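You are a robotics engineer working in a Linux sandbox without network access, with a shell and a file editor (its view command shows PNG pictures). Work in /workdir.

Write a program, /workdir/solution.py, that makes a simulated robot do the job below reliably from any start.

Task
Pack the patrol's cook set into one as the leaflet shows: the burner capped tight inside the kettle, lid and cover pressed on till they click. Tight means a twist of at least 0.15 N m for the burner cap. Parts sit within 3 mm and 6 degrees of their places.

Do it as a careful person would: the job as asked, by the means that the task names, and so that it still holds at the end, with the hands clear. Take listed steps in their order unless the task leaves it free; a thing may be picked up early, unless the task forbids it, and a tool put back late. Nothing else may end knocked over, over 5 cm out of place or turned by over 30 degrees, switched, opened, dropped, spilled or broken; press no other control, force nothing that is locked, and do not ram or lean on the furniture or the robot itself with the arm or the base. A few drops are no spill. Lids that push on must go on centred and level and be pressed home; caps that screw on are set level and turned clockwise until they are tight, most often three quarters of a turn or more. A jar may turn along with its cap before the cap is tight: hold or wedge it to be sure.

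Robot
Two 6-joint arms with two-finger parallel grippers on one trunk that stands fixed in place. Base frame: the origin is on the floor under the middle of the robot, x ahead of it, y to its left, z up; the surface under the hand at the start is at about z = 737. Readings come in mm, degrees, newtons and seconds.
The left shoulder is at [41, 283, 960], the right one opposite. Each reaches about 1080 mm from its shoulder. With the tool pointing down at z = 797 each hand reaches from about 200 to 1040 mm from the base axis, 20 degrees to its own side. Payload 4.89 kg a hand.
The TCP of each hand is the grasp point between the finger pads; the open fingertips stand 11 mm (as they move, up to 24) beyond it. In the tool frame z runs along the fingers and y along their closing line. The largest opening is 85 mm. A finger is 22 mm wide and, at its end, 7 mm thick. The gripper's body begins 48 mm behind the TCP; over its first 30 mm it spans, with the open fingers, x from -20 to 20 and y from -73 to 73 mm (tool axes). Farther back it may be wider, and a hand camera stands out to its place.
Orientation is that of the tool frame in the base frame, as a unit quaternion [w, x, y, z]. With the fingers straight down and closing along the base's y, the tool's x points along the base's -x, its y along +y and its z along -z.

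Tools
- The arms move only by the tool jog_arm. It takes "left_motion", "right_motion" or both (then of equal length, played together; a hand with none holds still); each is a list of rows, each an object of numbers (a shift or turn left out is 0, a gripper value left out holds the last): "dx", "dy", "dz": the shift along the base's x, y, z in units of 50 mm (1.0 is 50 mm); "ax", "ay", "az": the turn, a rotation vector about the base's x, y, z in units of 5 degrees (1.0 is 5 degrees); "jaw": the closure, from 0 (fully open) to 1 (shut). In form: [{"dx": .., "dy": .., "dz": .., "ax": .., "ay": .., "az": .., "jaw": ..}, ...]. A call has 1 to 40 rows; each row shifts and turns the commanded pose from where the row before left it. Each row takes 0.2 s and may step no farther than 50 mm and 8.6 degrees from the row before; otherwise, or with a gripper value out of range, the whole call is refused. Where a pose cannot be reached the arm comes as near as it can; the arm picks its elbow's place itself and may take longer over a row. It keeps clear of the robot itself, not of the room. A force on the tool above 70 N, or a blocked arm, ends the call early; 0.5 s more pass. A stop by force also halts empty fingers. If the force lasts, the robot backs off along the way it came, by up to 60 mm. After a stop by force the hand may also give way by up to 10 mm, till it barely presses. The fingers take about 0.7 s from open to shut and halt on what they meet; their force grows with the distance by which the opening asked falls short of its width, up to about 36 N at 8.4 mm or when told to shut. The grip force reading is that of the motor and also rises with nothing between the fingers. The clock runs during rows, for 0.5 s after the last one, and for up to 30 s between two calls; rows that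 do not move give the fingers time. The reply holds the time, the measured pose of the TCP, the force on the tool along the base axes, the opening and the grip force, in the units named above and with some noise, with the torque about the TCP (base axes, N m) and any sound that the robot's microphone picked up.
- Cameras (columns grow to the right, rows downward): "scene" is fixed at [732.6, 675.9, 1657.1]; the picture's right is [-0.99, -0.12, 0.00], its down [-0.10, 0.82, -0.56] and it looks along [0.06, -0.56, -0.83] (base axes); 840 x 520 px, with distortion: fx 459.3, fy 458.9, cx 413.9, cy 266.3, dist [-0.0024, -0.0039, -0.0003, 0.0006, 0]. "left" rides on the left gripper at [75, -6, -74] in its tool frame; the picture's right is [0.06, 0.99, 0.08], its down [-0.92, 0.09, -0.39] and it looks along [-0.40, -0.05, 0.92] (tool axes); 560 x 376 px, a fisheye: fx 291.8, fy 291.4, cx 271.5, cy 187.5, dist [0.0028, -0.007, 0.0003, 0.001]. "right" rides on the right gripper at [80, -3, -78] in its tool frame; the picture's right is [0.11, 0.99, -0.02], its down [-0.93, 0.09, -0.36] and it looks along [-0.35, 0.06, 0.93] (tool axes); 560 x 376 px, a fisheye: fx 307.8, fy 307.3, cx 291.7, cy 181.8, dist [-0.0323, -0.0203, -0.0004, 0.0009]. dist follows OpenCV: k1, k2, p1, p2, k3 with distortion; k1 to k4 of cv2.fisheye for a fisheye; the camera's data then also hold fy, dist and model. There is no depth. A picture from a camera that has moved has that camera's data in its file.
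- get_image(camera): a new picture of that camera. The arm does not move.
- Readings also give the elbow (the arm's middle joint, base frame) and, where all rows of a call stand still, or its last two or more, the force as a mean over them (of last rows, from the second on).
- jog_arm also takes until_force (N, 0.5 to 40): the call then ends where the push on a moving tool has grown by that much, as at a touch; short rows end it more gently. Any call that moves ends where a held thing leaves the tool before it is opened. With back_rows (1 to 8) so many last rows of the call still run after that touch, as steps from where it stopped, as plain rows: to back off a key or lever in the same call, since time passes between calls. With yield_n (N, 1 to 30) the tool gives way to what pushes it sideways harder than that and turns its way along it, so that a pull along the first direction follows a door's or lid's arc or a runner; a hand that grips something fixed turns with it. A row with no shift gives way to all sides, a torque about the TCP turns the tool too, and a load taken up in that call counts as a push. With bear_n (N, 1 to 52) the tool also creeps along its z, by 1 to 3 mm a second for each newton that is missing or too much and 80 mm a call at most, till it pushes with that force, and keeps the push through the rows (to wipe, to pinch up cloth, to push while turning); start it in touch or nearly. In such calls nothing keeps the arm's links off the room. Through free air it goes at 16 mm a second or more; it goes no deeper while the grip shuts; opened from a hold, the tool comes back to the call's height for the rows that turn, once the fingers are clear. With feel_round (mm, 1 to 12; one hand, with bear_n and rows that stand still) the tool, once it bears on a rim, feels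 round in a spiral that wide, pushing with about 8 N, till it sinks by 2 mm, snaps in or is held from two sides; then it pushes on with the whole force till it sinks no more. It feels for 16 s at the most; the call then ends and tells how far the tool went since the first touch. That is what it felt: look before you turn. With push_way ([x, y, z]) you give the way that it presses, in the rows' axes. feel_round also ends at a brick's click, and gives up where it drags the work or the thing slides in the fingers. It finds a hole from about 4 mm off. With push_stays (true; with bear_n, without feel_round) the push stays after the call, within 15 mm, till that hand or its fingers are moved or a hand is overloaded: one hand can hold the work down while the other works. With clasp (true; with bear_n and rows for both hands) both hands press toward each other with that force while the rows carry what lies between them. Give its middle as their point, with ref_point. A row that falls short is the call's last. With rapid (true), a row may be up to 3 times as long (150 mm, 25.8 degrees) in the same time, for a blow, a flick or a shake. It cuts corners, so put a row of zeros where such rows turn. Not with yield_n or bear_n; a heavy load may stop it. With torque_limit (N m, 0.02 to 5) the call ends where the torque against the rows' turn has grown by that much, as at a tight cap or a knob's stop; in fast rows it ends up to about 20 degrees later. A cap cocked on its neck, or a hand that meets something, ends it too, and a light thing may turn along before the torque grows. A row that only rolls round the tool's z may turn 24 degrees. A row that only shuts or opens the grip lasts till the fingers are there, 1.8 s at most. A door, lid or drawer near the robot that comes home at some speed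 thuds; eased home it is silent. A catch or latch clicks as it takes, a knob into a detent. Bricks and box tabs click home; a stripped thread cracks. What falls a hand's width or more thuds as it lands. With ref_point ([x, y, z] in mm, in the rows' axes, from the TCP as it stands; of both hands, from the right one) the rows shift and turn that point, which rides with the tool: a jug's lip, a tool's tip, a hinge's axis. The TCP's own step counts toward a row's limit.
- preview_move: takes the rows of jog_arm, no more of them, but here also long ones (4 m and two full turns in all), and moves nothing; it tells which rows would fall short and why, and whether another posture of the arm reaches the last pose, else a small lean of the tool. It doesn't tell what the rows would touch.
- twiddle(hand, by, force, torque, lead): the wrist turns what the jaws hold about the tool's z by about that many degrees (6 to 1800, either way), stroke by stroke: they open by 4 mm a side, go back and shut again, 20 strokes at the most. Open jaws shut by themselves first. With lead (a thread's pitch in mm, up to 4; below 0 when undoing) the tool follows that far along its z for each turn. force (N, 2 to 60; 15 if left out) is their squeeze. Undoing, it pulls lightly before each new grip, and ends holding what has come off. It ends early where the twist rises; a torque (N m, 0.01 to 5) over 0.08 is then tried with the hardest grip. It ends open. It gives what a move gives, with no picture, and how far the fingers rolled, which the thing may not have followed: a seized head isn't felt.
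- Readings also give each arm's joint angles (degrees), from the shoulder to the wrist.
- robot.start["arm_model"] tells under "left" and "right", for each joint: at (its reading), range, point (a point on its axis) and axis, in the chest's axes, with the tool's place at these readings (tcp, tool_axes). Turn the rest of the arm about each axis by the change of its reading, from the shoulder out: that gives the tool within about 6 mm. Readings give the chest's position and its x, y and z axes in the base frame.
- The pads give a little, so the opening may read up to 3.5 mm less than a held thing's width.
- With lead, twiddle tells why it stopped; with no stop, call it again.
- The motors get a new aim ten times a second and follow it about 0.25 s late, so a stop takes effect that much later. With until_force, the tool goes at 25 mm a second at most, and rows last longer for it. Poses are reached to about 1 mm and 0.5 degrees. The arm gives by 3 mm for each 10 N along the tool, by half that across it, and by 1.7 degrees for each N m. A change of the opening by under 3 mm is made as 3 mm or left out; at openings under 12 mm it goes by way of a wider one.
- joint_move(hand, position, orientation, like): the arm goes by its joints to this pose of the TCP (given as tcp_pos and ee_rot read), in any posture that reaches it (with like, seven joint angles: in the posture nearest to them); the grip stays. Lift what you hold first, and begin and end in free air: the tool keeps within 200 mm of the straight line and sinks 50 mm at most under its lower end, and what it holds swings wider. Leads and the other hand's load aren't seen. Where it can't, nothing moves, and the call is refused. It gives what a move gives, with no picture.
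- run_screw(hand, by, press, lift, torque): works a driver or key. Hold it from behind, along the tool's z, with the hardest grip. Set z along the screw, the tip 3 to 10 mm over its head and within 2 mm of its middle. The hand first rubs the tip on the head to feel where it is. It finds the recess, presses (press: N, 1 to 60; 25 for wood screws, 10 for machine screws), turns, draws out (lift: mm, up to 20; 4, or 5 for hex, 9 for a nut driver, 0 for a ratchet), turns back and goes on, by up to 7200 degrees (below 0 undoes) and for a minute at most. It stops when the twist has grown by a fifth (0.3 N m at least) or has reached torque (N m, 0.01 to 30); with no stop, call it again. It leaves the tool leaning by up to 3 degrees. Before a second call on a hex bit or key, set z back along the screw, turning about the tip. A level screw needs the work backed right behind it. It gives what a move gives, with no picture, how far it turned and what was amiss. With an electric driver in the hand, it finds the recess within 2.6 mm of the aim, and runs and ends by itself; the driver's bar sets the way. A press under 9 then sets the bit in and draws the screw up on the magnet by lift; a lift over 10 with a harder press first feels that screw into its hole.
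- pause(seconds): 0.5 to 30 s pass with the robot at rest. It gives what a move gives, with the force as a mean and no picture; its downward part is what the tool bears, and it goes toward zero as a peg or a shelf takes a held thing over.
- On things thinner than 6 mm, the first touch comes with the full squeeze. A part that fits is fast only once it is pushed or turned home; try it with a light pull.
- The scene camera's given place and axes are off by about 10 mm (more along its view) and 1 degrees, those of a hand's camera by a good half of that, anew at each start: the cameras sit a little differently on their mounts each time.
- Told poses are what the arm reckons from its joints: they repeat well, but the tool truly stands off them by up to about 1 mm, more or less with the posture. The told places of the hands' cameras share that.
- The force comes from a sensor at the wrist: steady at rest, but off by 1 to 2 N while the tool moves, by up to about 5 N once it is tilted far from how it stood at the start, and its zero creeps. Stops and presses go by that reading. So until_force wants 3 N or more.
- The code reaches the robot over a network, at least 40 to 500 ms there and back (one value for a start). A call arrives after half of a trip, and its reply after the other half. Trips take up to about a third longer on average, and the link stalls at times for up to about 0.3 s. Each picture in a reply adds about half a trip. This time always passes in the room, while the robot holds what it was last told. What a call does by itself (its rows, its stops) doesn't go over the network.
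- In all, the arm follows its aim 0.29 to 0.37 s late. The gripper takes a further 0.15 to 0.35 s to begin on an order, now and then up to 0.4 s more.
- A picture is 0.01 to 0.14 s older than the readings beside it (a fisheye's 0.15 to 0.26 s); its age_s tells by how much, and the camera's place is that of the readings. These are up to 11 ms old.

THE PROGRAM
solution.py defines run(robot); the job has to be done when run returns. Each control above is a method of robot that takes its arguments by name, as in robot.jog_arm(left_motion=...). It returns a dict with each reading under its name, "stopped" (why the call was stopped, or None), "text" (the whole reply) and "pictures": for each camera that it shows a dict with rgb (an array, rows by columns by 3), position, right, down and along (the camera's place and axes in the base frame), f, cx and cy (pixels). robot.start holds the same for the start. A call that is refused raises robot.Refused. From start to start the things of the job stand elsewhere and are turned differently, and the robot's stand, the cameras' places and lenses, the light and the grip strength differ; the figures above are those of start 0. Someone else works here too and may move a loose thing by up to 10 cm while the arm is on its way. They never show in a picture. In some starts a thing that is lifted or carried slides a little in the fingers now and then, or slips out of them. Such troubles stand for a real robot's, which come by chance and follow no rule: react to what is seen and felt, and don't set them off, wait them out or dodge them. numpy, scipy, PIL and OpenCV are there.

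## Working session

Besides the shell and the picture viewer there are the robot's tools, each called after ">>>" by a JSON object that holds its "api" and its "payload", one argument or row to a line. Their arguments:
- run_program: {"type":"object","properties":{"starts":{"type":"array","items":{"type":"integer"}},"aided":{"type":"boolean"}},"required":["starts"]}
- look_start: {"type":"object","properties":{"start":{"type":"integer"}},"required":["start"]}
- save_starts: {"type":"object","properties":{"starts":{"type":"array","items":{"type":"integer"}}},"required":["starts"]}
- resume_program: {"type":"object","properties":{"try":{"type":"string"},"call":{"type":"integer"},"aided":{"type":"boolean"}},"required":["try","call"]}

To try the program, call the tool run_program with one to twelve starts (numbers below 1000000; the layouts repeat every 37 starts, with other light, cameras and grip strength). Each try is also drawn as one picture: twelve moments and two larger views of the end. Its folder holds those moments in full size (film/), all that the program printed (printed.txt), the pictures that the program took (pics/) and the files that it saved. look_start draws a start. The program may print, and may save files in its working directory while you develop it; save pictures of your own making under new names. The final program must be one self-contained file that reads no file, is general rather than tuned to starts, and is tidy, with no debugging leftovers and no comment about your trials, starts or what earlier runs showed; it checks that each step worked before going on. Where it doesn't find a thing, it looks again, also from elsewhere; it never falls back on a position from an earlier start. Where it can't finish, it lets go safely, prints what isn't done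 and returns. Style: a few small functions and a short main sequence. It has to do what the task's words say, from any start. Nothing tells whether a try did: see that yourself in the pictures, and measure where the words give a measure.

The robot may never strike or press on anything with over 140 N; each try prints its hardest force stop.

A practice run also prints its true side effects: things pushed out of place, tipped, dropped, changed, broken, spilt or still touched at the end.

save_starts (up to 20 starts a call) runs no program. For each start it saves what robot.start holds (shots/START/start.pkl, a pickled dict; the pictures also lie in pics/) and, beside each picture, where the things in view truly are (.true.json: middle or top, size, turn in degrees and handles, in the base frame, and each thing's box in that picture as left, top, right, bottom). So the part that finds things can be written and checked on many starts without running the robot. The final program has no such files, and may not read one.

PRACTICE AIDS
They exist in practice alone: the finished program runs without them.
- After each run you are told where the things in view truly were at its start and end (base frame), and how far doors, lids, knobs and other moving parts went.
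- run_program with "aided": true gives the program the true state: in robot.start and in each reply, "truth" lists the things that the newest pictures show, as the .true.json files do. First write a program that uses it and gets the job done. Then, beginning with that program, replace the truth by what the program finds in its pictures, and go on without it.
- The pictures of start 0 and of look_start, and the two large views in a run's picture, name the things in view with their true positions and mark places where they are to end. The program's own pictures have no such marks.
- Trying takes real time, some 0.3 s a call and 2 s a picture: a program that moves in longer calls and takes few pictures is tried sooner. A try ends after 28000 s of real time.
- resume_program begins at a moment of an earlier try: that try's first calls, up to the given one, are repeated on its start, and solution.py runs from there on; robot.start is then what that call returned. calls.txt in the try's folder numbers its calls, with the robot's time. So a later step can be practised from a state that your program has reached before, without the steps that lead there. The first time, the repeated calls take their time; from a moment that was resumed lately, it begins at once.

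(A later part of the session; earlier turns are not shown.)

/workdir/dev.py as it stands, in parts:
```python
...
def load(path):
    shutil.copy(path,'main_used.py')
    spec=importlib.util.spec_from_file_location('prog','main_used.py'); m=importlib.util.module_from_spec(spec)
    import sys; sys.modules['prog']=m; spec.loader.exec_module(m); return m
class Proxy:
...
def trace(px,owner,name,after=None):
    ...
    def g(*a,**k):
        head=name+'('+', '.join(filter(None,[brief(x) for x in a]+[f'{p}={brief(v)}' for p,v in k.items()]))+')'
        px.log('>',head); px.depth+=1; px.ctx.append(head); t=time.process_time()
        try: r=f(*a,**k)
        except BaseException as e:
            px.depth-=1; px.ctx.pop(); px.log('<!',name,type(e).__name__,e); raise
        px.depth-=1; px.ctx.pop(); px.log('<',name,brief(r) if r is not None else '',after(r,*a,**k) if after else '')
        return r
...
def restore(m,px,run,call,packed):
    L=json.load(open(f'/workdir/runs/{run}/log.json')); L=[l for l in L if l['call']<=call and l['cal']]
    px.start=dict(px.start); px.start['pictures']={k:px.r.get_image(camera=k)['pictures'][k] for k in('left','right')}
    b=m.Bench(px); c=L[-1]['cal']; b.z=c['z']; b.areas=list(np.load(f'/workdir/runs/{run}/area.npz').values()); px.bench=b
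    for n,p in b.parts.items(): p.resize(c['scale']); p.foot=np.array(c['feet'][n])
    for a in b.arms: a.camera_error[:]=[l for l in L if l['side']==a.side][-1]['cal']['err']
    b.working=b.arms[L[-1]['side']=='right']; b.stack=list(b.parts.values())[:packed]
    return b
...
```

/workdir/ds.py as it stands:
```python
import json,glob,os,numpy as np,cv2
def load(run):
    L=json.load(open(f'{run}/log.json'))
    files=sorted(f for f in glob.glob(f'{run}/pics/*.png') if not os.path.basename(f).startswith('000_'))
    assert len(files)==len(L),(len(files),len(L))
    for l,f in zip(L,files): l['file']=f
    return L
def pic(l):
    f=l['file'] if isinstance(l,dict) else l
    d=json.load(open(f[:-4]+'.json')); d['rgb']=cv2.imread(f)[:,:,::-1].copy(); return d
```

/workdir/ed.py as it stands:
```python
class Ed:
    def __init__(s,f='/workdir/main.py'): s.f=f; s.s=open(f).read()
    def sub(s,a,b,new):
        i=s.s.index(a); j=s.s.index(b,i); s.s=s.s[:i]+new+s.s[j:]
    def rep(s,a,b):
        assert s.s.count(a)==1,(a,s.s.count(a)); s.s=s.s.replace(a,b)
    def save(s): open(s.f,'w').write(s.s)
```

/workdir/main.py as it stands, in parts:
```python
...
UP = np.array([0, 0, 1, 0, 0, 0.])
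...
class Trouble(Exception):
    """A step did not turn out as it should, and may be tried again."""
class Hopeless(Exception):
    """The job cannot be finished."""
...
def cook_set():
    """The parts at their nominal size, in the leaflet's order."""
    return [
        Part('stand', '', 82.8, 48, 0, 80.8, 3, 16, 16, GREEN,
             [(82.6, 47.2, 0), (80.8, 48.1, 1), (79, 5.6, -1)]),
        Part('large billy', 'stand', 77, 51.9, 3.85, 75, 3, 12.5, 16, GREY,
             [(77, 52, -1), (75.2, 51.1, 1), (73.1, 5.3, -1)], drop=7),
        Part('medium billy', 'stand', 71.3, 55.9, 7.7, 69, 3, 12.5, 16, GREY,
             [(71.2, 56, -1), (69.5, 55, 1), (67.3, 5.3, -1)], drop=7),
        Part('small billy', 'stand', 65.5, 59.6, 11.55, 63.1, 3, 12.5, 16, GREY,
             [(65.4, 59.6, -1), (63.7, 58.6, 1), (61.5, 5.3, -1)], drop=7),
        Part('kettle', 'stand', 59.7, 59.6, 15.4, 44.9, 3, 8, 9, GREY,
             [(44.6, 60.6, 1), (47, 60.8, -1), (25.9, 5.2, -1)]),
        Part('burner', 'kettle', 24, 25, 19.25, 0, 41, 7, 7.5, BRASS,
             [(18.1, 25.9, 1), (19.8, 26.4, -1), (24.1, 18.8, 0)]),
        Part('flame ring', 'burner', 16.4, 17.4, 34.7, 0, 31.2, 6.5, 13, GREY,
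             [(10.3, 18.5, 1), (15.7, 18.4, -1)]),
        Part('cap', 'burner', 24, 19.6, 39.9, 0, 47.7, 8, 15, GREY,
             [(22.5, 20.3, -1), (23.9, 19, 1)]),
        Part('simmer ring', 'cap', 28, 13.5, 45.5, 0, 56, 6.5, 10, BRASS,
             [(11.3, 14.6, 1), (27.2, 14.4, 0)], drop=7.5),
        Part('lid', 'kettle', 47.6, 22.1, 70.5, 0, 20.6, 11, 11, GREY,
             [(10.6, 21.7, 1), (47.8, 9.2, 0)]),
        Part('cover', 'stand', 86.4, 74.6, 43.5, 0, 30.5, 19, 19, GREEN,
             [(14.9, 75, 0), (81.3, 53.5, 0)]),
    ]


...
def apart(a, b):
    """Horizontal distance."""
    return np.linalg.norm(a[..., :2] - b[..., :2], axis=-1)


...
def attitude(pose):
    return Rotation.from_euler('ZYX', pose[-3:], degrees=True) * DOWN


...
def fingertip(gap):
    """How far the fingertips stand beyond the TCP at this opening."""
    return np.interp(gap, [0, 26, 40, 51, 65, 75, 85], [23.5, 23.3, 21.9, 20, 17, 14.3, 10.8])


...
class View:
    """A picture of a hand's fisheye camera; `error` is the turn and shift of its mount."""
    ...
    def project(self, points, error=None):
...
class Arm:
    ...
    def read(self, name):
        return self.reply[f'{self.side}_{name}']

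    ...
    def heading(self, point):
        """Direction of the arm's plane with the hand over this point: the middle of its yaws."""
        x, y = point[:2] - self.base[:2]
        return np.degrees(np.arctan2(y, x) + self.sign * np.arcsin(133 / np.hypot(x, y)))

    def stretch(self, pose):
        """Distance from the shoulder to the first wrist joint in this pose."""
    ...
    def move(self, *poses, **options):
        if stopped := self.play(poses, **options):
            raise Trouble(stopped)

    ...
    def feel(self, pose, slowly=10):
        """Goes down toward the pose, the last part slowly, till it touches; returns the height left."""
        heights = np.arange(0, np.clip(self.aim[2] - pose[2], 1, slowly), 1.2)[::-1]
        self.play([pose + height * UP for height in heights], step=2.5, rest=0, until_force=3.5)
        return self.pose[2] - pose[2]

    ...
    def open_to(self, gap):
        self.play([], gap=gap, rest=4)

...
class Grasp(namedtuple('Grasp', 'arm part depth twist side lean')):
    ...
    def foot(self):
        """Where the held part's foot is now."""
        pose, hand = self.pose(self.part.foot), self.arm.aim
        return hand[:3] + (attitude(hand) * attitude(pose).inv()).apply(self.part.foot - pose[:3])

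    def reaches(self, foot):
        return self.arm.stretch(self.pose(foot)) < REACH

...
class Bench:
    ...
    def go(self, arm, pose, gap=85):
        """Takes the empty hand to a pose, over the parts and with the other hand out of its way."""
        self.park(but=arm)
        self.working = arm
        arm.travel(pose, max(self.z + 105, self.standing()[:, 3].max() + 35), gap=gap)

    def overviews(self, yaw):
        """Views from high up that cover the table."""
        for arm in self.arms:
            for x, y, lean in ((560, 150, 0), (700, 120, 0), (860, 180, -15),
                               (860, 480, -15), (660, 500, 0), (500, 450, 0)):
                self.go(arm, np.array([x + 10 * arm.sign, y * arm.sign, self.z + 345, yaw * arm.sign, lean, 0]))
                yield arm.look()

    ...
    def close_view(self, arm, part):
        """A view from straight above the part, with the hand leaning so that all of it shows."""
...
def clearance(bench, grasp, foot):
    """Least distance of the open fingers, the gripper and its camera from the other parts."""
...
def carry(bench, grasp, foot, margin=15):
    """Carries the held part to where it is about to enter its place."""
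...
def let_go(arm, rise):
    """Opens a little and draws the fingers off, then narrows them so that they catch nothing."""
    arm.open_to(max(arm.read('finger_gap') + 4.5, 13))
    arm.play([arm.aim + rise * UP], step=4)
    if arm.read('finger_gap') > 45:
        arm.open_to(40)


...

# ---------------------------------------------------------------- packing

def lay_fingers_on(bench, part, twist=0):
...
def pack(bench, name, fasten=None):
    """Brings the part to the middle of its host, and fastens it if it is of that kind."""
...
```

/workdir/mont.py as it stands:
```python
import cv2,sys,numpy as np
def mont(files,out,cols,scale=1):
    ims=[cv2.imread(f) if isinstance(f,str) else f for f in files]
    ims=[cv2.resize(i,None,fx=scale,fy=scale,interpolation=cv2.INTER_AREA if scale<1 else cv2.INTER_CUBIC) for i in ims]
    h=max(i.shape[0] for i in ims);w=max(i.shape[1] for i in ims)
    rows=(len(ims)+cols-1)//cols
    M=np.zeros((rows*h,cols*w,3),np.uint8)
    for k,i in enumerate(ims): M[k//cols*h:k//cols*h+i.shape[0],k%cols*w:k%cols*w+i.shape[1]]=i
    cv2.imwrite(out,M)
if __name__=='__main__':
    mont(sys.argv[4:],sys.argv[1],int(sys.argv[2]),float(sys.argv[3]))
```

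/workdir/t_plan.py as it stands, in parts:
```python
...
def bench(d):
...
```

View /workdir/v/m.png

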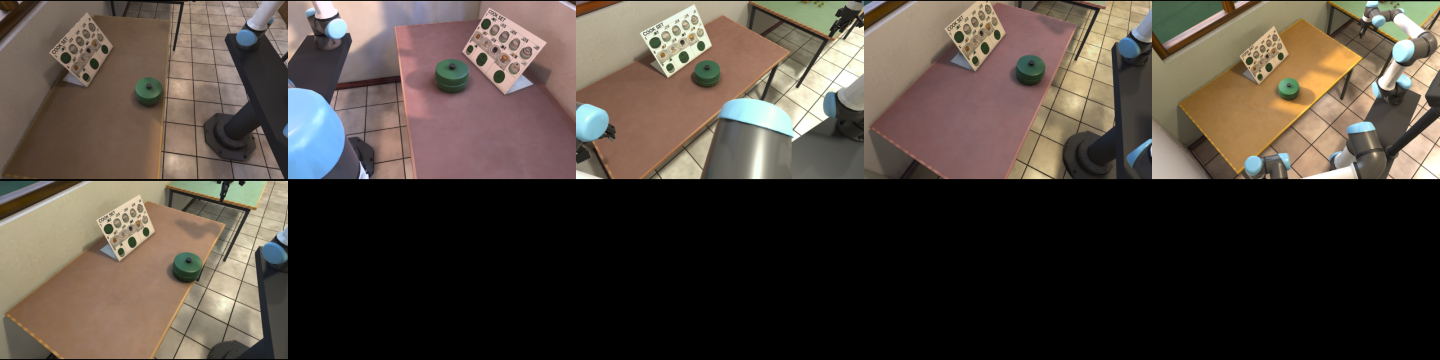

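```bash
cd /workdir && for d in runs/030_* runs/027_*; do echo $d $(ls $d/area.npz 2>/dev/null| wc -l) $(awk '/> pack\(burner/{exit} {if (match($0,/#[0-9]+/)) c=substr($0,RSTART,RLENGTH)} END{print c}' $d/trace.txt); done
cp main.py cand.py && python3 - <<'E'
from ed import Ed
e=Ed('/workdir/cand.py')
e.rep('''# ---------------------------------------------------------------- packing
''','''# ---------------------------------------------------------------- small parts that have fallen over

class Pivot(Grasp):
    """A hold on the part's very middle, about which the hand swings between two leans."""
    LEANS = np.arange(-30, 61, 15)

    def pose(self, foot):
        turn = [self.arm.heading(foot) + self.twist, self.lean, 0]
        pad = attitude(turn).apply([0, 0, fingertip(self.part.width) - self.depth])
        return np.r_[foot + [0, 0, self.part.height / 2] - pad, turn]

    def swing(self, foot, leans):
        self.arm.move(*[self._replace(lean=lean).pose(foot) for lean in leans])


def turning_spot(bench, arm, part):
    """A place with room for the hand to lean far over."""
    spots = bench.spots(60)
    ahead = (spots - arm.base[:2]) / apart(spots, arm.base)[:, None]
    room = bench.room(np.linspace(spots - 150 * ahead, spots + 60 * ahead, 5), but=[part]).min((0, 2))
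    cost = abs(apart(spots, arm.base) - 550) + 8 * np.maximum(130 - room, 0)
    return np.r_[spots[cost.argmin()], bench.z]


def tip_over(bench, part, holds, quarters):
    """Takes the part by the best of these holds (its shape, yaw) and gives it quarter turns."""
    grasps = [Pivot(arm, shape, 5, (yaw - arm.heading(part.foot) + 180) % 360 - 180, 0, lean)
              for shape, yaw, lean in holds for arm in bench.arms]
    gaps = {g: clearance(bench, g, part.foot) for g in grasps if abs(g.twist) < 165 and g.reaches(part.foot)}
    if max(gaps.values(), default=0) < 1:
        raise Hopeless(f'no hand can get at the toppled {part.name}')
    grasp = max(gaps, key=lambda g: min(gaps[g], 8) - g.arm.stretch(g.pose(part.foot)) / 1e3)
    arm, spot = grasp.arm, turning_spot(bench, grasp.arm, part)
    turning = grasp._replace(twist=np.copysign(160, grasp.twist), lean=60)
    bench.go(arm, grasp.pose(part.foot) + 40 * UP, gap=grasp.part.width + 16)
    arm.feel(grasp.pose(part.foot))
    for _ in range(quarters):
        arm.open_to(0)
        if not grasp.holds():
            raise Trouble('the fingers did not close on it')
        carry(bench, turning._replace(lean=grasp.lean), spot)
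        turning.swing(spot + [0, 0, 32], Pivot.LEANS)
        arm.feel(turning.pose(spot - [0, 0, 25]), slowly=1)
        arm.open_to(grasp.part.width + 10)
        part.foot = spot
        turning.swing(turning.foot() + [0, 0, 1], Pivot.LEANS[::-1])


# ---------------------------------------------------------------- packing
''')
e.save()
E
cat > exp/tp.py <<'E'
import sys
sys.path.insert(0,'/workdir')
import dev, numpy as np, json
from dataclasses import replace
def body(m,px):
    RUN,CALL=json.load(open('/workdir/exp/which.json'))[str(round(px.start['time']))]
    b=dev.restore(m,px,RUN,CALL,5); N=['burner','flame ring','cap','simmer ring']; Y={}
    def pics(tag):
        px.ctx.append(tag+' over'); list(b.overviews(0)); px.ctx.pop()
        for n in N:
            p=b.parts[n]; t=px.T[n]; print(tag,n,p.foot,t['centre'],t['tilt'],t['yaw'],Y.get(n))
            for off in ((0,0),(7,-6)):
                p.foot=np.r_[np.add(t['centre'][:2],off),b.z]
                px.ctx.append(tag+' close '+n); b.close_view(min(b.arms,key=lambda a:m.apart(a.base,p.foot)),p); px.ctx.pop()
            p.foot=np.r_[t['centre'][:2],b.z]
    def tip(p,holds,q):
        try: m.tip_over(b,p,holds,q); Y[p.name]=b.working.aim[3]
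        except (m.Trouble,m.Hopeless) as e: print(p.name,e); m.let_go(b.working,22)
    pics('up')
    for n in N: p=b.parts[n]; tip(p,[(replace(p,width=2*p.radius),y,-30) for y in range(0,360,10)],1)
    pics('side'); json.dump(Y,open('yaws.json','w'))
    for n in N:
        p=b.parts[n]
        if 45<px.T[n]['tilt']<135: tip(p,[(replace(p,width=2*p.radius,height=2*p.radius),Y[n],-30)],1)
        elif px.T[n]['tilt']<45: tip(p,[(replace(p,width=2*p.radius),y,-30) for y in range(0,360,10)],2)
    pics('down')
def run(robot): dev.run(robot,'/workdir/cand.py',body=body)
E
cat > which.py <<'E'
import glob,re,json
W={}
for d in sorted(glob.glob('runs/030_*')+glob.glob('runs/027_*')):
    t=open(d+'/trace.txt').read().split('> pack(burner')[0]; c=int(re.findall(r'#(\d+)',t)[-1])
    T=float([l.split()[1] for l in open(d+'/calls.txt') if l.split()[0]==str(c)][0]); print(d,c,T)
    for k in {round(T-.2),round(T+.2)}: assert str(k) not in W; W[str(k)]=[d[5:],c]
json.dump(W,open('exp/which.json','w'))
E
python3 which.py; cp exp/tp.py solution.py
```

```text
runs/030_start120 1 #286
runs/030_start126 1 #224
runs/030_start133 1 #221
runs/030_start141 1 #270
runs/030_start144 1 #191
runs/030_start149 1 #222
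runs/027_start137 1 #228
runs/027_start141 1 #221
runs/027_start142 1 #190
runs/027_start143 1 #228
runs/027_start144 1 #324
runs/027_start145 1 #238
runs/027_start146 1 #200
runs/027_start147 1 #211
runs/027_start137 228 538.6
runs/027_start141 221 545.2
runs/027_start142 190 487.4
runs/027_start143 228 478.1
runs/027_start144 324 781.8
runs/027_start145 238 554.4
runs/027_start146 200 455.2
runs/027_start147 211 453.8
runs/030_start120 286 658.3
runs/030_start126 224 477.7Traceback (most recent call last):
  File "/workdir/which.py", line 6, in <module>
    for k in {round(T-.2),round(T+.2)}: assert str(k) not in W; W[str(k)]=[d[5:],c]
                                               ^^^^^^^^^^^^^^^
AssertionError
```

```bash
cd /workdir && sed -i "s#glob.glob('runs/027_\*')#glob.glob('runs/027_*[2567]')#" which.py && python3 which.py
```

```text
runs/027_start137 228 538.6
runs/027_start142 190 487.4
runs/027_start145 238 554.4
runs/027_start146 200 455.2
runs/027_start147 211 453.8
runs/030_start120 286 658.3
runs/030_start126 224 477.7
runs/030_start133 221 481.3
runs/030_start141 270 665.7
runs/030_start144 191 481.0Traceback (most recent call last):
  File "/workdir/which.py", line 6, in <module>
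    for k in {round(T-.2),round(T+.2)}: assert str(k) not in W; W[str(k)]=[d[5:],c]
                                               ^^^^^^^^^^^^^^^
AssertionError
```

>>> {"api": "resume_program", "payload": {
  "try": "030_start144",
  "call": 191,
  "aided": true
}}

```text
start 144: the program ran to its end; ended at 481 s after 0 calls; force stops 0; side effects: none; picture: runs/037_start144/film.png
truly, at the start (base frame, mm): cooker stand middle [824.0, -61.0, 772.0], turned -115.0 degrees; large billy middle [624.0, -481.0, 774.0], turned -106.0 degrees; medium billy middle [714.0, 143.0, 776.0], turned -27.0 degrees; small billy middle [670.0, -279.0, 778.0], turned 10.0 degrees; camp kettle middle [862.0, -327.0, 778.0], turned 30.0 degrees; spirit burner middle [634.0, -34.0, 761.0], turned 133.0 degrees; flame ring middle [657.0, -101.0, 757.0], turned -140.0 degrees; simmer ring middle [695.0, 370.0, 755.0], turned 167.0 degrees; burner cap middle [729.0, 283.0, 758.0], turned -15.0 degrees; camp kettle lid middle [841.0, 361.0, 760.0], turned -33.0 degrees; cooker cover middle [883.0, 119.0, 785.0], turned -83.0 degrees
truly, at the end (base frame, mm): cooker stand middle [772.0, -42.0, 772.0], turned -113.0 degrees; large billy middle [771.0, -42.0, 778.0], turned -67.0 degrees; medium billy middle [772.0, -43.0, 783.0], turned -39.0 degrees; small billy middle [772.0, -41.0, 789.0], turned 27.0 degrees; camp kettle middle [772.0, -42.0, 792.0], turned 51.0 degrees; spirit burner middle [634.0, -34.0, 761.0], turned 133.0 degrees; flame ring middle [657.0, -101.0, 757.0], turned -140.0 degrees; simmer ring middle [695.0, 370.0, 755.0], turned 167.0 degrees; burner cap middle [729.0, 283.0, 758.0], turned -15.0 degrees; camp kettle lid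 middle [841.0, 361.0, 760.0], turned -33.0 degrees; cooker cover middle [883.0, 119.0, 785.0], turned -83.0 degrees; cook set leaflet middle [1102.0, -174.0, 877.0], turned -93.0 degrees
Traceback (most recent call last):
  File "/workdir/dev.py", line 83, in run
    try: (body or (lambda m,px: m.run(px)))(m,px)
         ~~~~~~~~~~~~~~~~~~~~~~~~~~~~~~~~~~^^^^^^
  File "solution.py", line 6, in body
    RUN,CALL=json.load(open('/workdir/exp/which.json'))[str(round(px.start['time']))]
                       ~~~~^^^^^^^^^^^^^^^^^^^^^^^^^^^
FileNotFoundError: [Errno 2] No such file or directory: '/workdir/exp/which.json'

END calls 0 pictures 0 time 481 cpu 0
```

```bash
cd /workdir && sed -i "s/    for k in {round.*/    W[str(T)]=[d[5:],c]/" which.py && python3 which.py | tail -2 && python3 - <<'E'
from ed import Ed
e=Ed('/workdir/exp/tp.py')
e.rep("RUN,CALL=json.load(open('/workdir/exp/which.json'))[str(round(px.start['time']))]","W=json.load(open('/workdir/exp/which.json')); RUN,CALL=W[min(W,key=lambda k:abs(float(k)-px.start['time']))]")
e.save()
E
cp exp/tp.py solution.py
```

```text
runs/030_start144 191 481.0
runs/030_start149 222 457.5
```

>>> {"api": "resume_program", "payload": {
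  "try": "030_start144",
  "call": 191,
  "aided": true
}}

```text
start 144: the program ran to its end; ended at 971 s after 190 calls; force stops 0; side effects: none; picture: runs/038_start144/film.png
truly, at the start (base frame, mm): cooker stand middle [824.0, -61.0, 772.0], turned -115.0 degrees; large billy middle [624.0, -481.0, 774.0], turned -106.0 degrees; medium billy middle [714.0, 143.0, 776.0], turned -27.0 degrees; small billy middle [670.0, -279.0, 778.0], turned 10.0 degrees; camp kettle middle [862.0, -327.0, 778.0], turned 30.0 degrees; spirit burner middle [634.0, -34.0, 761.0], turned 133.0 degrees; flame ring middle [657.0, -101.0, 757.0], turned -140.0 degrees; simmer ring middle [695.0, 370.0, 755.0], turned 167.0 degrees; burner cap middle [729.0, 283.0, 758.0], turned -15.0 degrees; camp kettle lid middle [841.0, 361.0, 760.0], turned -33.0 degrees; cooker cover middle [883.0, 119.0, 785.0], turned -83.0 degrees
truly, at the end (base frame, mm): cooker stand middle [794.0, -69.0, 772.0], turned -108.0 degrees; large billy middle [796.0, -71.0, 778.0], turned -59.0 degrees; medium billy middle [799.0, -72.0, 783.0], turned 11.0 degrees; small billy middle [802.0, -73.0, 789.0], turned 90.0 degrees; camp kettle middle [804.0, -73.0, 792.0], turned 112.0 degrees; spirit burner middle [608.0, -471.0, 761.0], turned -147.0 degrees; flame ring middle [569.0, -629.0, 757.0], turned 106.0 degrees; simmer ring middle [586.0, -184.0, 755.0], turned 166.0 degrees; burner cap middle [756.0, 527.0, 758.0], turned 28.0 degrees; camp kettle lid middle [841.0, 361.0, 760.0], turned -33.0 degrees; cooker cover middle [883.0, 119.0, 785.0], turned -83.0 degrees; cook set leaflet middle [1102.0, -174.0, 877.0], turned -93.0 degrees
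up burner [634.05 -33.16 749.4 ] [634.0, -34.0, 761.0] 0 133.0 None
up flame ring [656.79 -99.91 749.4 ] [657.0, -101.0, 757.0] 0 -140.0 None
up cap [728.9  283.57 749.4 ] [729.0, 283.0, 758.0] 0 -15.0 None
up simmer ring [694.86 370.38 749.4 ] [695.0, 370.0, 755.0] 0 167.0 None
side burner [ 607.5 -470.   749.4] [610.0, -469.0, 772.0] 90 -129.0 140.7483657783279
side flame ring [ 570.  -627.5  749.4] [573.0, -628.0, 764.0] 90 34.0 124.01583094651241
side cap [765.  542.5 749.4] [763.0, 547.0, 771.0] 90 -49.0 -139.29346076015526
side simmer ring [ 615.  -192.5  749.4] [586.0, -184.0, 755.0] 180 166.0 -198.44356503514575
down burner [ 607.5 -470.   749.4] [608.0, -471.0, 761.0] 180 -147.0 140.72603340060712
down flame ring [ 570.  -627.5  749.4] [569.0, -629.0, 757.0] 180 106.0 123.95199165637993
down cap [757.5 527.5 749.4] [756.0, 527.0, 758.0] 180 28.0 -140.34369751880922
down simmer ring [ 586.  -184.   749.4] [586.0, -184.0, 755.0] 180 166.0 -198.44356503514575
END calls 188 pictures 60 time 970 cpu 2
```

```bash
cd /workdir && python3 - <<'E'
import json
L=json.load(open('runs/038_start144/log.json')); last=None
for l in L:
    c=l['truth']['stand']['centre']
    if c!=last: print(l['call'],c,l['ctx'][:1])
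    last=c
E
awk '/> tip_over/{p=1} p{print} /^< tip_over/{p=0}' runs/038_start144/trace.txt | cut -c1-190 | grep -v "carry\|turning_spot" | head -50
```

```text
3 [772.0, -42.0, 772.0] ['up over']
79 [794.0, -69.0, 772.0] ['side over']
> tip_over(<burner [634.0, -34.0, 749.4]>, [[burner,0,-30],[burner,10,-30],[burner,20,-30],[burner,30,-30],[burner,40,-30],[burner,50,-30],[burner,60,-30],[burner,70,-30],[burner,80,-30],[bu
  #44 567.3s L 14 [-297.2, 270.0, 192.7, 0.3, -4.3, -6.9]   -> [480.4, 639.5, 1049.1] F [0.0, -0.8, 0.4] Tz 0.0 gap 85.3  
  #45 573.0s R 22 [147.3, 601.9, -234.2, 7.6, -28.8, 30.0] [62.1]  -> [627.7, -37.8, 815.6] F [0.2, 0.6, -2.1] Tz -0.02 gap 62.3  
  #46 578.2s R 21 [-0.3, -0.1, -40.2, -0.1, -0.1, 0.1]  {'until_force': 3.5} -> [627.8, -37.5, 775.0] F [0.1, 0.9, -2.2] Tz -0.05 gap 62.3  
  #47 580.7s R 4 [0, 0, 0, 0, 0, 0] [0.0]  -> [627.8, -37.6, 775.1] F [0.0, 0.4, -1.5] Tz -0.01 gap 45.5  
    #48 587.5s R 29 [-13.8, -437.3, 19.1, 0.1, 0.0, 110.9]   -> [613.7, -475.1, 794.0] F [-0.3, 1.6, -0.7] Tz 0.09 gap 45.5  
  #49 591.4s R 15 [-16.8, 13.7, 7.3, -57.0, -69.7, 0.0]   -> [596.7, -461.1, 801.6] F [1.5, -1.5, -2.6] Tz 0.05 gap 45.5  
  #50 594.7s R 23 [0.1, -0.1, -57.1, 0.1, -0.1, -0.1]  {'until_force': 3.5} -> [597.1, -461.4, 778.9] F [1.1, -1.4, -1.6] Tz 0.11 gap 45.5 STOP stopped in row 12 (right hand): the force on t
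  #51 596.9s R 4 [0, 0, 0, 0, 0, 0] [56.1]  -> [597.0, -461.4, 778.9] F [0.9, -1.2, -2.0] Tz 0.09 gap 56.3  
  #52 600.8s R 15 [16.9, -13.7, 6.8, 56.9, 70.0, -0.1]   -> [613.9, -475.1, 786.2] F [0.1, 1.7, 1.0] Tz 0.12 gap 56.3  
< tip_over  
> tip_over(<flame ring [657.0, -101.0, 749.4]>, [[flame ring,0,-30],[flame ring,10,-30],[flame ring,20,-30],[flame ring,30,-30],[flame ring,40,-30],[flame ring,50,-30],[flame ring,60,-30],[f
  #53 606.0s R 20 [35.4, 369.6, 27.2, -0.1, -0.1, -110.8] [47.5]  -> [648.9, -105.3, 813.0] F [0.5, 0.9, -2.3] Tz -0.03 gap 47.3  
  #54 611.2s R 21 [0.2, -0.1, -39.9, 0.0, 0.0, -0.1]  {'until_force': 3.5} -> [649.2, -105.4, 773.4] F [0.3, 0.7, -2.0] Tz -0.04 gap 47.3  
  #55 613.5s R 4 [0, 0, 0, 0, 0, 0] [0.0]  -> [648.7, -105.4, 774.6] F [0.0, 0.9, 0.5] Tz -0.05 gap 31.3  
    #56 621.6s R 35 [-74.3, -529.4, 18.9, 0.0, 0.0, 93.8]   -> [575.4, -635.0, 791.8] F [0.4, 1.9, -1.1] Tz 0.11 gap 31.3  
  #57 625.6s R 15 [-13.7, 20.2, 6.7, -74.8, -50.4, -0.1]   -> [561.4, -614.5, 798.9] F [0.8, -1.7, -0.7] Tz 0.06 gap 31.3  
  #58 629.0s R 23 [0.0, -0.1, -57.1, 0.1, -0.0, -0.1]  {'until_force': 3.5} -> [561.8, -614.6, 773.5] F [1.6, -1.3, -0.7] Tz 0.01 gap 31.3 STOP stopped in row 13 (right hand): the force on t
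  #59 631.2s R 4 [0, 0, 0, 0, 0, 0] [41.5]  -> [561.8, -614.6, 773.5] F [0.9, -1.2, -1.3] Tz 0.03 gap 41.5  
  #60 635.2s R 15 [13.5, -20.1, 7.5, 74.8, 50.2, -0.1]   -> [575.3, -635.2, 780.8] F [0.1, 1.8, -0.1] Tz 0.08 gap 41.5  
< tip_over  
> tip_over(<cap [729.0, 283.0, 749.4]>, [[cap,0,-30],[cap,10,-30],[cap,20,-30],[cap,30,-30],[cap,40,-30],[cap,50,-30],[cap,60,-30],[cap,70,-30],[cap,80,-30],[cap,90,-30],[cap,100,-30],[cap,1
  #61 641.4s R 26 [-95.3, -5.0, 268.5, -21.6, 11.6, -124.0]   -> [478.7, -640.6, 1049.0] F [0.2, -0.1, -0.2] Tz 0.0 gap 41.5  
  #62 646.3s L 17 [241.0, -355.4, -236.7, -2.7, -29.8, -10.1] [62.1]  -> [721.0, 284.2, 811.8] F [-0.2, -0.6, 2.0] Tz 0.04 gap 62.3  
  #63 651.5s L 21 [0.1, 0.1, -39.6, 0.0, -0.1, -0.1]  {'until_force': 3.5} -> [721.2, 284.7, 773.1] F [-0.4, -0.4, 2.0] Tz 0.01 gap 62.3  
  #64 653.7s L 4 [0, 0, 0, 0, 0, 0] [0.0]  -> [720.9, 284.4, 773.6] F [-0.3, -1.0, 4.5] Tz 0.04 gap 45.5  
    #65 660.7s L 30 [49.8, 263.1, 18.7, -0.1, 0.0, -129.3]   -> [771.2, 547.0, 790.9] F [-0.3, -1.3, 0.8] Tz -0.07 gap 45.5  
  #66 664.6s L 15 [-16.5, -13.7, 7.5, 58.4, -68.4, 0.1]   -> [753.9, 533.9, 798.4] F [0.3, 1.8, 1.5] Tz -0.18 gap 45.5  
  #67 667.5s L 23 [0.3, -0.2, -56.8, 0.1, 0.0, 0.1]  {'until_force': 3.5} -> [753.8, 534.2, 779.9] F [0.8, 2.0, 2.6] Tz -0.2 gap 45.5 STOP stopped in row 10 (left hand): the force on the too
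  #68 669.7s L 4 [0, 0, 0, 0, 0, 0] [56.1]  -> [753.8, 534.1, 780.0] F [0.4, 2.6, 1.5] Tz -0.27 gap 56.3  
  #69 673.7s L 15 [16.5, 14.0, 6.8, -58.4, 68.3, 0.3]   -> [770.4, 547.8, 787.0] F [0.0, -0.8, 1.0] Tz -0.04 gap 56.3  
< tip_over  
> tip_over(<simmer ring [695.0, 370.0, 749.4]>, [[simmer ring,0,-30],[simmer ring,10,-30],[simmer ring,20,-30],[simmer ring,30,-30],[simmer ring,40,-30],[simmer ring,50,-30],[simmer ring,60,
  #70 679.3s L 23 [-82.4, -176.7, 21.5, -0.0, -0.1, 129.4] [69.8]  -> [689.3, 371.1, 808.2] F [0.0, -0.4, 1.8] Tz 0.0 gap 70.5  
  #71 684.5s L 21 [-0.7, 0.1, -39.9, 0.2, 0.1, -0.0]  {'until_force': 3.5} -> [688.0, 370.8, 768.8] F [0.3, 0.3, 2.0] Tz -0.04 gap 70.5  
  #72 686.9s L 4 [0, 0, 0, 0, 0, 0] [0.0]  -> [688.1, 371.5, 772.4] F [1.1, 1.4, 9.7] Tz -0.05 gap 52.8  
    #73 695.2s L 36 [-99.1, -539.7, 18.8, 0.2, 0.1, -188.6]   -> [588.4, -168.9, 786.7] F [0.0, 0.2, -0.1] Tz 0.01 gap 52.8  
  #74 699.5s L 16 [14.5, -19.7, 8.1, -28.7, -85.4, 0.0]   -> [602.6, -188.5, 795.3] F [-0.3, 0.0, 3.0] Tz -0.05 gap 52.5  
  #75 701.8s L 23 [0.3, -0.0, -57.1, -0.0, 0.0, 0.1]  {'until_force': 3.5} -> [602.6, -188.5, 783.0] F [0.1, -0.3, 4.2] Tz -0.02 gap 52.5 STOP stopped in row 8 (left hand): the force on the 
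  #76 704.0s L 4 [0, 0, 0, 0, 0, 0] [63.8]  -> [602.5, -188.5, 783.0] F [-0.3, 0.0, 3.3] Tz -0.04 gap 64.4  
  #77 708.0s L 15 [-14.3, 19.8, 6.3, 28.6, 85.3, 0.2]   -> [588.6, -168.6, 789.9] F [0.1, -0.1, 0.4] Tz -0.01 gap 64.4  
< tip_over  
> tip_over(<burner [610.0, -469.0, 749.4]>, [[burner,140.75,-30]], 1)
  #121 798.1s R 25 [-54.4, -299.0, -34.3, 23.2, -6.1, 130.6] [62.1]  -> [616.3, -473.4, 826.0] F [0.3, 1.7, 1.4] Tz 0.13 gap 62.1  
  #122 803.3s R 21 [-0.1, -0.3, -39.9, -0.0, 0.2, 0.1]  {'until_force': 3.5} -> [616.4, -472.9, 786.6] F [0.6, 1.7, 1.0] Tz 0.15 gap 62.1  
  #123 805.8s R 4 [0, 0, 0, 0, 0, 0] [0.0]  -> [616.5, -472.9, 786.8] F [0.3, 1.6, 1.1] Tz 0.14 gap 46.1  
    #124 808.4s R 8 [-2.6, -1.6, 18.8, 0.0, 0.0, 0.0]   -> [613.5, -474.5, 805.6] F [0.1, 1.4, -0.2] Tz 0.11 gap 46.1  
  #125 812.4s R 15 [-16.7, 13.4, 7.0, -56.8, -69.6, -0.0]   -> [596.8, -461.4, 812.5] F [0.9, -1.4, -2.6] Tz 0.08 gap 46.1  
  #126 817.2s R 23 [0.0, 0.0, -57.1, -0.1, -0.0, 0.1]  {'until_force': 3.5} -> [596.6, -461.2, 769.2] F [1.3, -1.3, -1.7] Tz 0.04 gap 46.1 STOP stopped in row 20 (right hand): the force on t
  #127 819.4s R 4 [0, 0, 0, 0, 0, 0] [56.1]  -> [596.6, -461.2, 769.2] F [1.0, -0.9, -1.7] Tz 0.04 gap 56.8  
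```

```bash
cd /workdir && cat > t_top.py <<'E'
import sys,numpy as np,cv2,cand as m
from ds import load,pic
from mont import mont
ims=[]
for r in sys.argv[1:]:
    for l in load('runs/'+r) if False else __import__('ds').load2('runs/'+r):
        if l['ctx'] and ' close ' in l['ctx'][0]:
            n=l['ctx'][0].split(' close ')[1]; v=m.View(pic(l),np.array(l['cal']['err'])); c=v.project(np.array([l['truth'][n]['centre']]))[0]
            ims.append(cv2.getRectSubPix(cv2.imread(l['file']),(120,120),tuple(map(float,c))))
mont(ims[::2],'v/m.png',12,1.3)
E
cat >> ds.py <<'E'
def load2(run):
    L=json.load(open(f'{run}/log.json'))
    files=sorted((f for f in glob.glob(f'{run}/pics/*.png') if not os.path.basename(f).startswith('000_')),key=lambda f:int(os.path.basename(f).split('_')[0]))[-len(L):]
    for l,f in zip(L,files): l['file']=f; assert l['side'] in f
    return L
E
python3 t_top.py 038_start144
```

```text
(no output)
```

View /workdir/v/m.png

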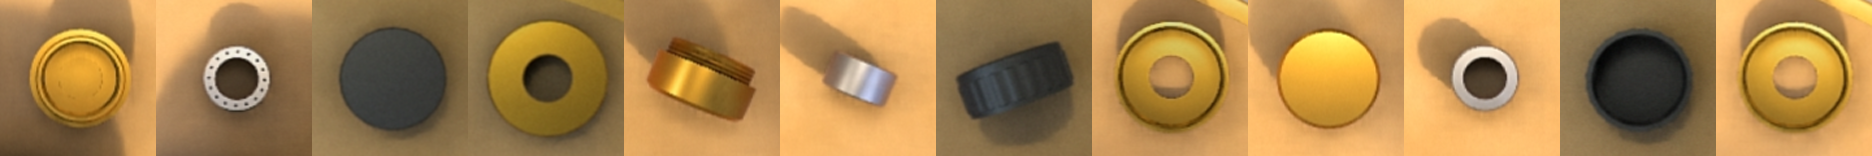

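```bash
cd /workdir && python3 - <<'E'
from ed import Ed
e=Ed('/workdir/cand.py')
e.rep('''        carry(bench, turning._replace(lean=grasp.lean), spot)
        turning.swing(spot + [0, 0, 32], Pivot.LEANS)
''','''        carry(bench, turning._replace(lean=0), spot, margin=28)
        turning.swing(spot + [0, 0, 32], Pivot.LEANS[3:])
''')
e.save()
E
cp exp/tp.py solution.py
```

```text
(no output)
```

>>> {"api": "resume_program", "payload": {
  "try": "030_start144",
  "call": 191,
  "aided": true
}}

```text
start 144: the program ran to its end; ended at 967 s after 190 calls; force stops 0; side effects: none; picture: runs/039_start144/film.png
truly, at the start (base frame, mm): cooker stand middle [824.0, -61.0, 772.0], turned -115.0 degrees; large billy middle [624.0, -481.0, 774.0], turned -106.0 degrees; medium billy middle [714.0, 143.0, 776.0], turned -27.0 degrees; small billy middle [670.0, -279.0, 778.0], turned 10.0 degrees; camp kettle middle [862.0, -327.0, 778.0], turned 30.0 degrees; spirit burner middle [634.0, -34.0, 761.0], turned 133.0 degrees; flame ring middle [657.0, -101.0, 757.0], turned -140.0 degrees; simmer ring middle [695.0, 370.0, 755.0], turned 167.0 degrees; burner cap middle [729.0, 283.0, 758.0], turned -15.0 degrees; camp kettle lid middle [841.0, 361.0, 760.0], turned -33.0 degrees; cooker cover middle [883.0, 119.0, 785.0], turned -83.0 degrees
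truly, at the end (base frame, mm): 
up burner [634.05 -33.16 749.4 ] [634.0, -34.0, 761.0] 0 133.0 None
up flame ring [656.79 -99.91 749.4 ] [657.0, -101.0, 757.0] 0 -140.0 None
up cap [728.9  283.57 749.4 ] [729.0, 283.0, 758.0] 0 -15.0 None
up simmer ring [694.86 370.38 749.4 ] [695.0, 370.0, 755.0] 0 167.0 None
side burner [ 607.5 -470.   749.4] [610.0, -469.0, 772.0] 90 -129.0 140.5693975646828
side flame ring [ 570.  -627.5  749.4] [572.0, -628.0, 764.0] 90 34.0 123.85474030647839
side cap [765.  542.5 749.4] [766.0, 543.0, 772.0] 90 131.0 -139.50382701421307
side simmer ring [ 615.  -192.5  749.4] [592.0, -178.0, 755.0] 180 144.0 -198.6268613722863
down burner [ 607.5 -470.   749.4] [610.0, -469.0, 772.0] 90 -129.0 140.6342824746963
down flame ring [ 570.  -627.5  749.4] [572.0, -628.0, 764.0] 90 34.0 123.89323472252696
down cap [757.5 527.5 749.4] [766.0, 543.0, 772.0] 90 131.0 -140.3152900812559
down simmer ring [ 592.  -178.   749.4] [592.0, -178.0, 755.0] 180 144.0 -198.6268613722863
END calls 188 pictures 60 time 967 cpu 2
```

>>> {"api": "resume_program", "payload": {
  "try": "030_start126",
  "call": 224,
  "aided": true
}}

```text
start 126: the program ran to its end; ended at 951 s after 202 calls; force stops 0; side effects: cook burner on the floor; picture: runs/040_start126/film.png
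truly, at the start (base frame, mm): cooker stand middle [774.0, 34.0, 765.0], turned -71.0 degrees; large billy middle [829.0, -138.0, 767.0], turned -95.0 degrees; medium billy middle [696.0, -362.0, 769.0], turned -78.0 degrees; small billy middle [615.0, 206.0, 771.0], turned -83.0 degrees; camp kettle middle [674.0, -149.0, 771.0], turned 46.0 degrees; spirit burner middle [531.0, 461.0, 754.0], turned 51.0 degrees; flame ring middle [609.0, -36.0, 750.0], turned 44.0 degrees; simmer ring middle [865.0, 175.0, 748.0], turned -40.0 degrees; burner cap middle [639.0, 335.0, 751.0], turned -114.0 degrees; camp kettle lid middle [718.0, 486.0, 752.0], turned -164.0 degrees; cooker cover middle [777.0, 286.0, 779.0], turned -77.0 degrees; cook set leaflet middle [1054.0, 146.0, 875.0], turned -72.0 degrees
truly, at the end (base frame, mm): 
up burner [532.5 460.  740.9] [531.0, 461.0, 754.0] 0 51.0 None
up flame ring [610.  -35.  740.9] [609.0, -36.0, 750.0] 0 44.0 None
up cap [640.  335.  740.9] [639.0, 335.0, 751.0] 0 -114.0 None
up simmer ring [865.  175.  740.9] [865.0, 175.0, 748.0] 0 -40.0 None
side burner [570.  625.  740.9] [568.0, 627.0, 765.0] 90 -34.0 -123.97909328503127
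side flame ring [ 630.  -350.   740.9] [633.0, -348.0, 757.0] 90 -117.0 153.40557132146648
side cap [ 615.  -110.   740.9] [616.0, -112.0, 765.0] 90 76.0 -193.66135719050456
side simmer ring [585.  182.5 740.9] [591.0, 182.0, 769.0] 90 60.0 148.87479363374104
burner stopped in row 8 (left hand): the held thing left the tool; the commanded pose is now the measured one
down burner [568.  627.  740.9] [568.0, 627.0, 765.0] 90 -34.0 -123.97909328503127
down flame ring [ 630.  -350.   740.9] [633.0, -348.0, 757.0] 90 -117.0 153.457635717595
down cap [ 645.  -500.   740.9] [616.0, -112.0, 765.0] 90 76.0 139.20887932250247
down simmer ring [ 615.  -110.   740.9] [591.0, 182.0, 769.0] 90 60.0 126.18921696447929
END calls 200 pictures 60 time 951 cpu 2
```

>>> {"api": "resume_program", "payload": {
  "try": "030_start149",
  "call": 222,
  "aided": true
}}

```text
start 149: the program ran to its end; ended at 956 s after 205 calls; force stops 0; side effects: none; picture: runs/041_start149/film.png
truly, at the start (base frame, mm): cooker stand middle [825.0, -261.0, 761.0], turned 163.0 degrees; large billy middle [668.0, -42.0, 763.0], turned -96.0 degrees; medium billy middle [797.0, -441.0, 765.0], turned 174.0 degrees; small billy middle [573.0, -434.0, 767.0], turned -69.0 degrees; camp kettle middle [651.0, -672.0, 767.0], turned -1.0 degrees; spirit burner middle [607.0, 191.0, 749.0], turned 55.0 degrees; flame ring middle [655.0, -197.0, 746.0], turned 63.0 degrees; simmer ring middle [746.0, 135.0, 744.0], turned -59.0 degrees; burner cap middle [879.0, -138.0, 747.0], turned -121.0 degrees; camp kettle lid middle [926.0, 213.0, 748.0], turned 75.0 degrees; cooker cover middle [841.0, 2.0, 774.0], turned -109.0 degrees
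truly, at the end (base frame, mm): cooker stand middle [579.0, -223.0, 761.0], turned 166.0 degrees; large billy middle [580.0, -223.0, 767.0], turned -110.0 degrees; medium billy middle [579.0, -223.0, 772.0], turned -169.0 degrees; small billy middle [579.0, -223.0, 778.0], turned -47.0 degrees; camp kettle middle [580.0, -223.0, 782.0], turned 40.0 degrees; spirit burner middle [676.0, 348.0, 749.0], turned -75.0 degrees; flame ring middle [608.0, -470.0, 746.0], turned -124.0 degrees; simmer ring middle [645.0, 190.0, 744.0], turned 48.0 degrees; burner cap middle [563.0, -644.0, 747.0], turned 84.0 degrees; camp kettle lid middle [926.0, 213.0, 748.0], turned 75.0 degrees; cooker cover middle [841.0, 2.0, 774.0], turned -109.0 degrees
up burner [607.76 191.16 737.1 ] [607.0, 191.0, 749.0] 0 55.0 None
up flame ring [ 712.5 -170.   737.1] [712.0, -170.0, 746.0] 0 25.0 None
up cap [ 878.65 -138.03  737.1 ] [879.0, -138.0, 747.0] 0 -121.0 None
up simmer ring [745.92 134.79 737.1 ] [746.0, 135.0, 744.0] 0 -59.0 None
side burner [667.5 310.  737.1] [666.0, 314.0, 761.0] 90 -68.0 -157.92167840530684
side flame ring [ 607.5 -470.   737.1] [610.0, -468.0, 753.0] 90 -89.0 -179.39920369792668
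side cap [ 562.5 -642.5  737.1] [568.0, -642.0, 760.0] 90 32.0 122.10113917571906
side simmer ring [637.5 167.5 737.1] [645.0, 163.0, 764.0] 86 103.0 -171.47767507878484
down burner [675.  347.5 737.1] [676.0, 348.0, 749.0] 180 -75.0 -154.29372142753374
down flame ring [ 607.5 -470.   737.1] [608.0, -470.0, 746.0] 180 -124.0 -178.88395499836082
down cap [ 562.5 -642.5  737.1] [563.0, -644.0, 747.0] 180 84.0 121.91998911546214
down simmer ring [645.  190.  737.1] [645.0, 190.0, 744.0] 180 48.0 -169.21963169004502
END calls 203 pictures 60 time 956 cpu 2
```

>>> {"api": "resume_program", "payload": {
  "try": "030_start120",
  "call": 286,
  "aided": true
}}

```text
start 120: the program ran to its end; ended at 1194 s after 202 calls; force stops 0; side effects: none; picture: runs/042_start120/film.png
truly, at the start (base frame, mm): cooker stand middle [915.0, -218.0, 765.0], turned -100.0 degrees; large billy middle [790.0, -14.0, 767.0], turned 174.0 degrees; medium billy middle [979.0, 17.0, 769.0], turned 173.0 degrees; small billy middle [797.0, -649.0, 770.0], turned -176.0 degrees; camp kettle middle [750.0, -435.0, 770.0], turned 171.0 degrees; spirit burner middle [939.0, 209.0, 754.0], turned -166.0 degrees; flame ring middle [757.0, -132.0, 750.0], turned 4.0 degrees; simmer ring middle [1046.0, -279.0, 748.0], turned 162.0 degrees; burner cap middle [843.0, 252.0, 751.0], turned -80.0 degrees; camp kettle lid middle [934.0, 332.0, 752.0], turned 25.0 degrees; cooker cover middle [942.0, -450.0, 778.0], turned 11.0 degrees
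truly, at the end (base frame, mm): 
up burner [938.18 208.1  742.45] [939.0, 209.0, 754.0] 0 -166.0 None
up flame ring [ 756.56 -132.78  742.45] [757.0, -132.0, 750.0] 0 4.0 None
up cap [842.16 251.18 742.45] [843.0, 252.0, 751.0] 0 -80.0 None
up simmer ring [1045.9  -279.87  742.45] [1046.0, -279.0, 748.0] 0 162.0 None
side burner [825.   452.5  742.45] [825.0, 457.0, 765.0] 90 82.0 172.3847305453417
side flame ring [ 697.5  -582.5   742.45] [700.0, -582.0, 757.0] 90 44.0 134.13626063707642
side cap [802.5  205.   742.45] [804.0, 205.0, 765.0] 90 104.0 -166.07653656706782
side simmer ring [ 735.   -305.    742.45] [703.0, -293.0, 748.0] 180 -172.0 158.35870973779828
down burner [825.   452.5  742.45] [825.0, 457.0, 765.0] 90 82.0 172.39966244809648
down flame ring [ 697.5  -582.5   742.45] [700.0, -582.0, 757.0] 90 44.0 134.11731269436473
down cap [802.5  205.   742.45] [804.0, 205.0, 765.0] 90 104.0 -166.2600006579029
down simmer ring [ 703.   -293.    742.45] [703.0, -293.0, 748.0] 180 -172.0 158.35870973779828
END calls 200 pictures 60 time 1194 cpu 2
```

```bash
cd /workdir && cp exp/main_v6.py solution.py
```

```text
(no output)
```

```bash
cd /workdir && grep -B4 -A3 "left the tool\|the held thing" runs/040_start126/trace.txt | cut -c1-200 | head -20; python3 t_top.py 038_start144 039_start144 040_start126 041_start149 042_start120
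```

```text
  #125 764.0s L 23 [-107.7, 468.5, -30.6, -25.4, -10.4, -112.7] [64.7]  -> [571.3, 634.3, 818.2] F [0.5, 0.3, -0.4] Tz 0.01 gap 65.2  
  #126 769.0s L 21 [0.5, -0.5, -39.8, 0.1, 0.0, 0.0]  {'until_force': 3.5} -> [571.4, 634.7, 779.1] F [0.1, 0.2, 0.5] Tz 0.03 gap 65.2  
  #127 771.1s L 4 [0, 0, 0, 0, 0, 0] [0.0]  -> [571.4, 634.8, 779.3] F [0.0, -0.1, 0.4] Tz 0.03 gap 48.9  
  > carry([left,burner,5,-160.00,0,0], [570.0, 625.0, 740.9], margin=28)
    #128 773.3s L 10 [-1.9, -9.0, 33.8, 25.0, -16.8, -0.1]   -> [570.1, 625.3, 817.2] F [-0.8, -0.8, 0.4] Tz 0.02 gap 14.8 STOP stopped in row 8 (left hand): the held thing left the tool; the commande
  <! carry Trouble stopped in row 8 (left hand): the held thing left the tool; the commanded pose is now the measured one
<! tip_over Trouble stopped in row 8 (left hand): the held thing left the tool; the commanded pose is now the measured one
> let_go(left, 22)
  #129 775.2s L 4 [0, 0, 0, 0, 0, 0] [19.3]  -> [569.9, 625.0, 817.1] F [-0.6, -0.6, 0.7] Tz 0.03 gap 18.8  HEARD thud
  #130 777.5s L 8 [0.0, 0.0, 22.0, 0.0, 0.0, 0.0]   -> [569.8, 624.8, 839.6] F [-0.9, -0.1, -0.2] Tz 0.01 gap 18.8  
```

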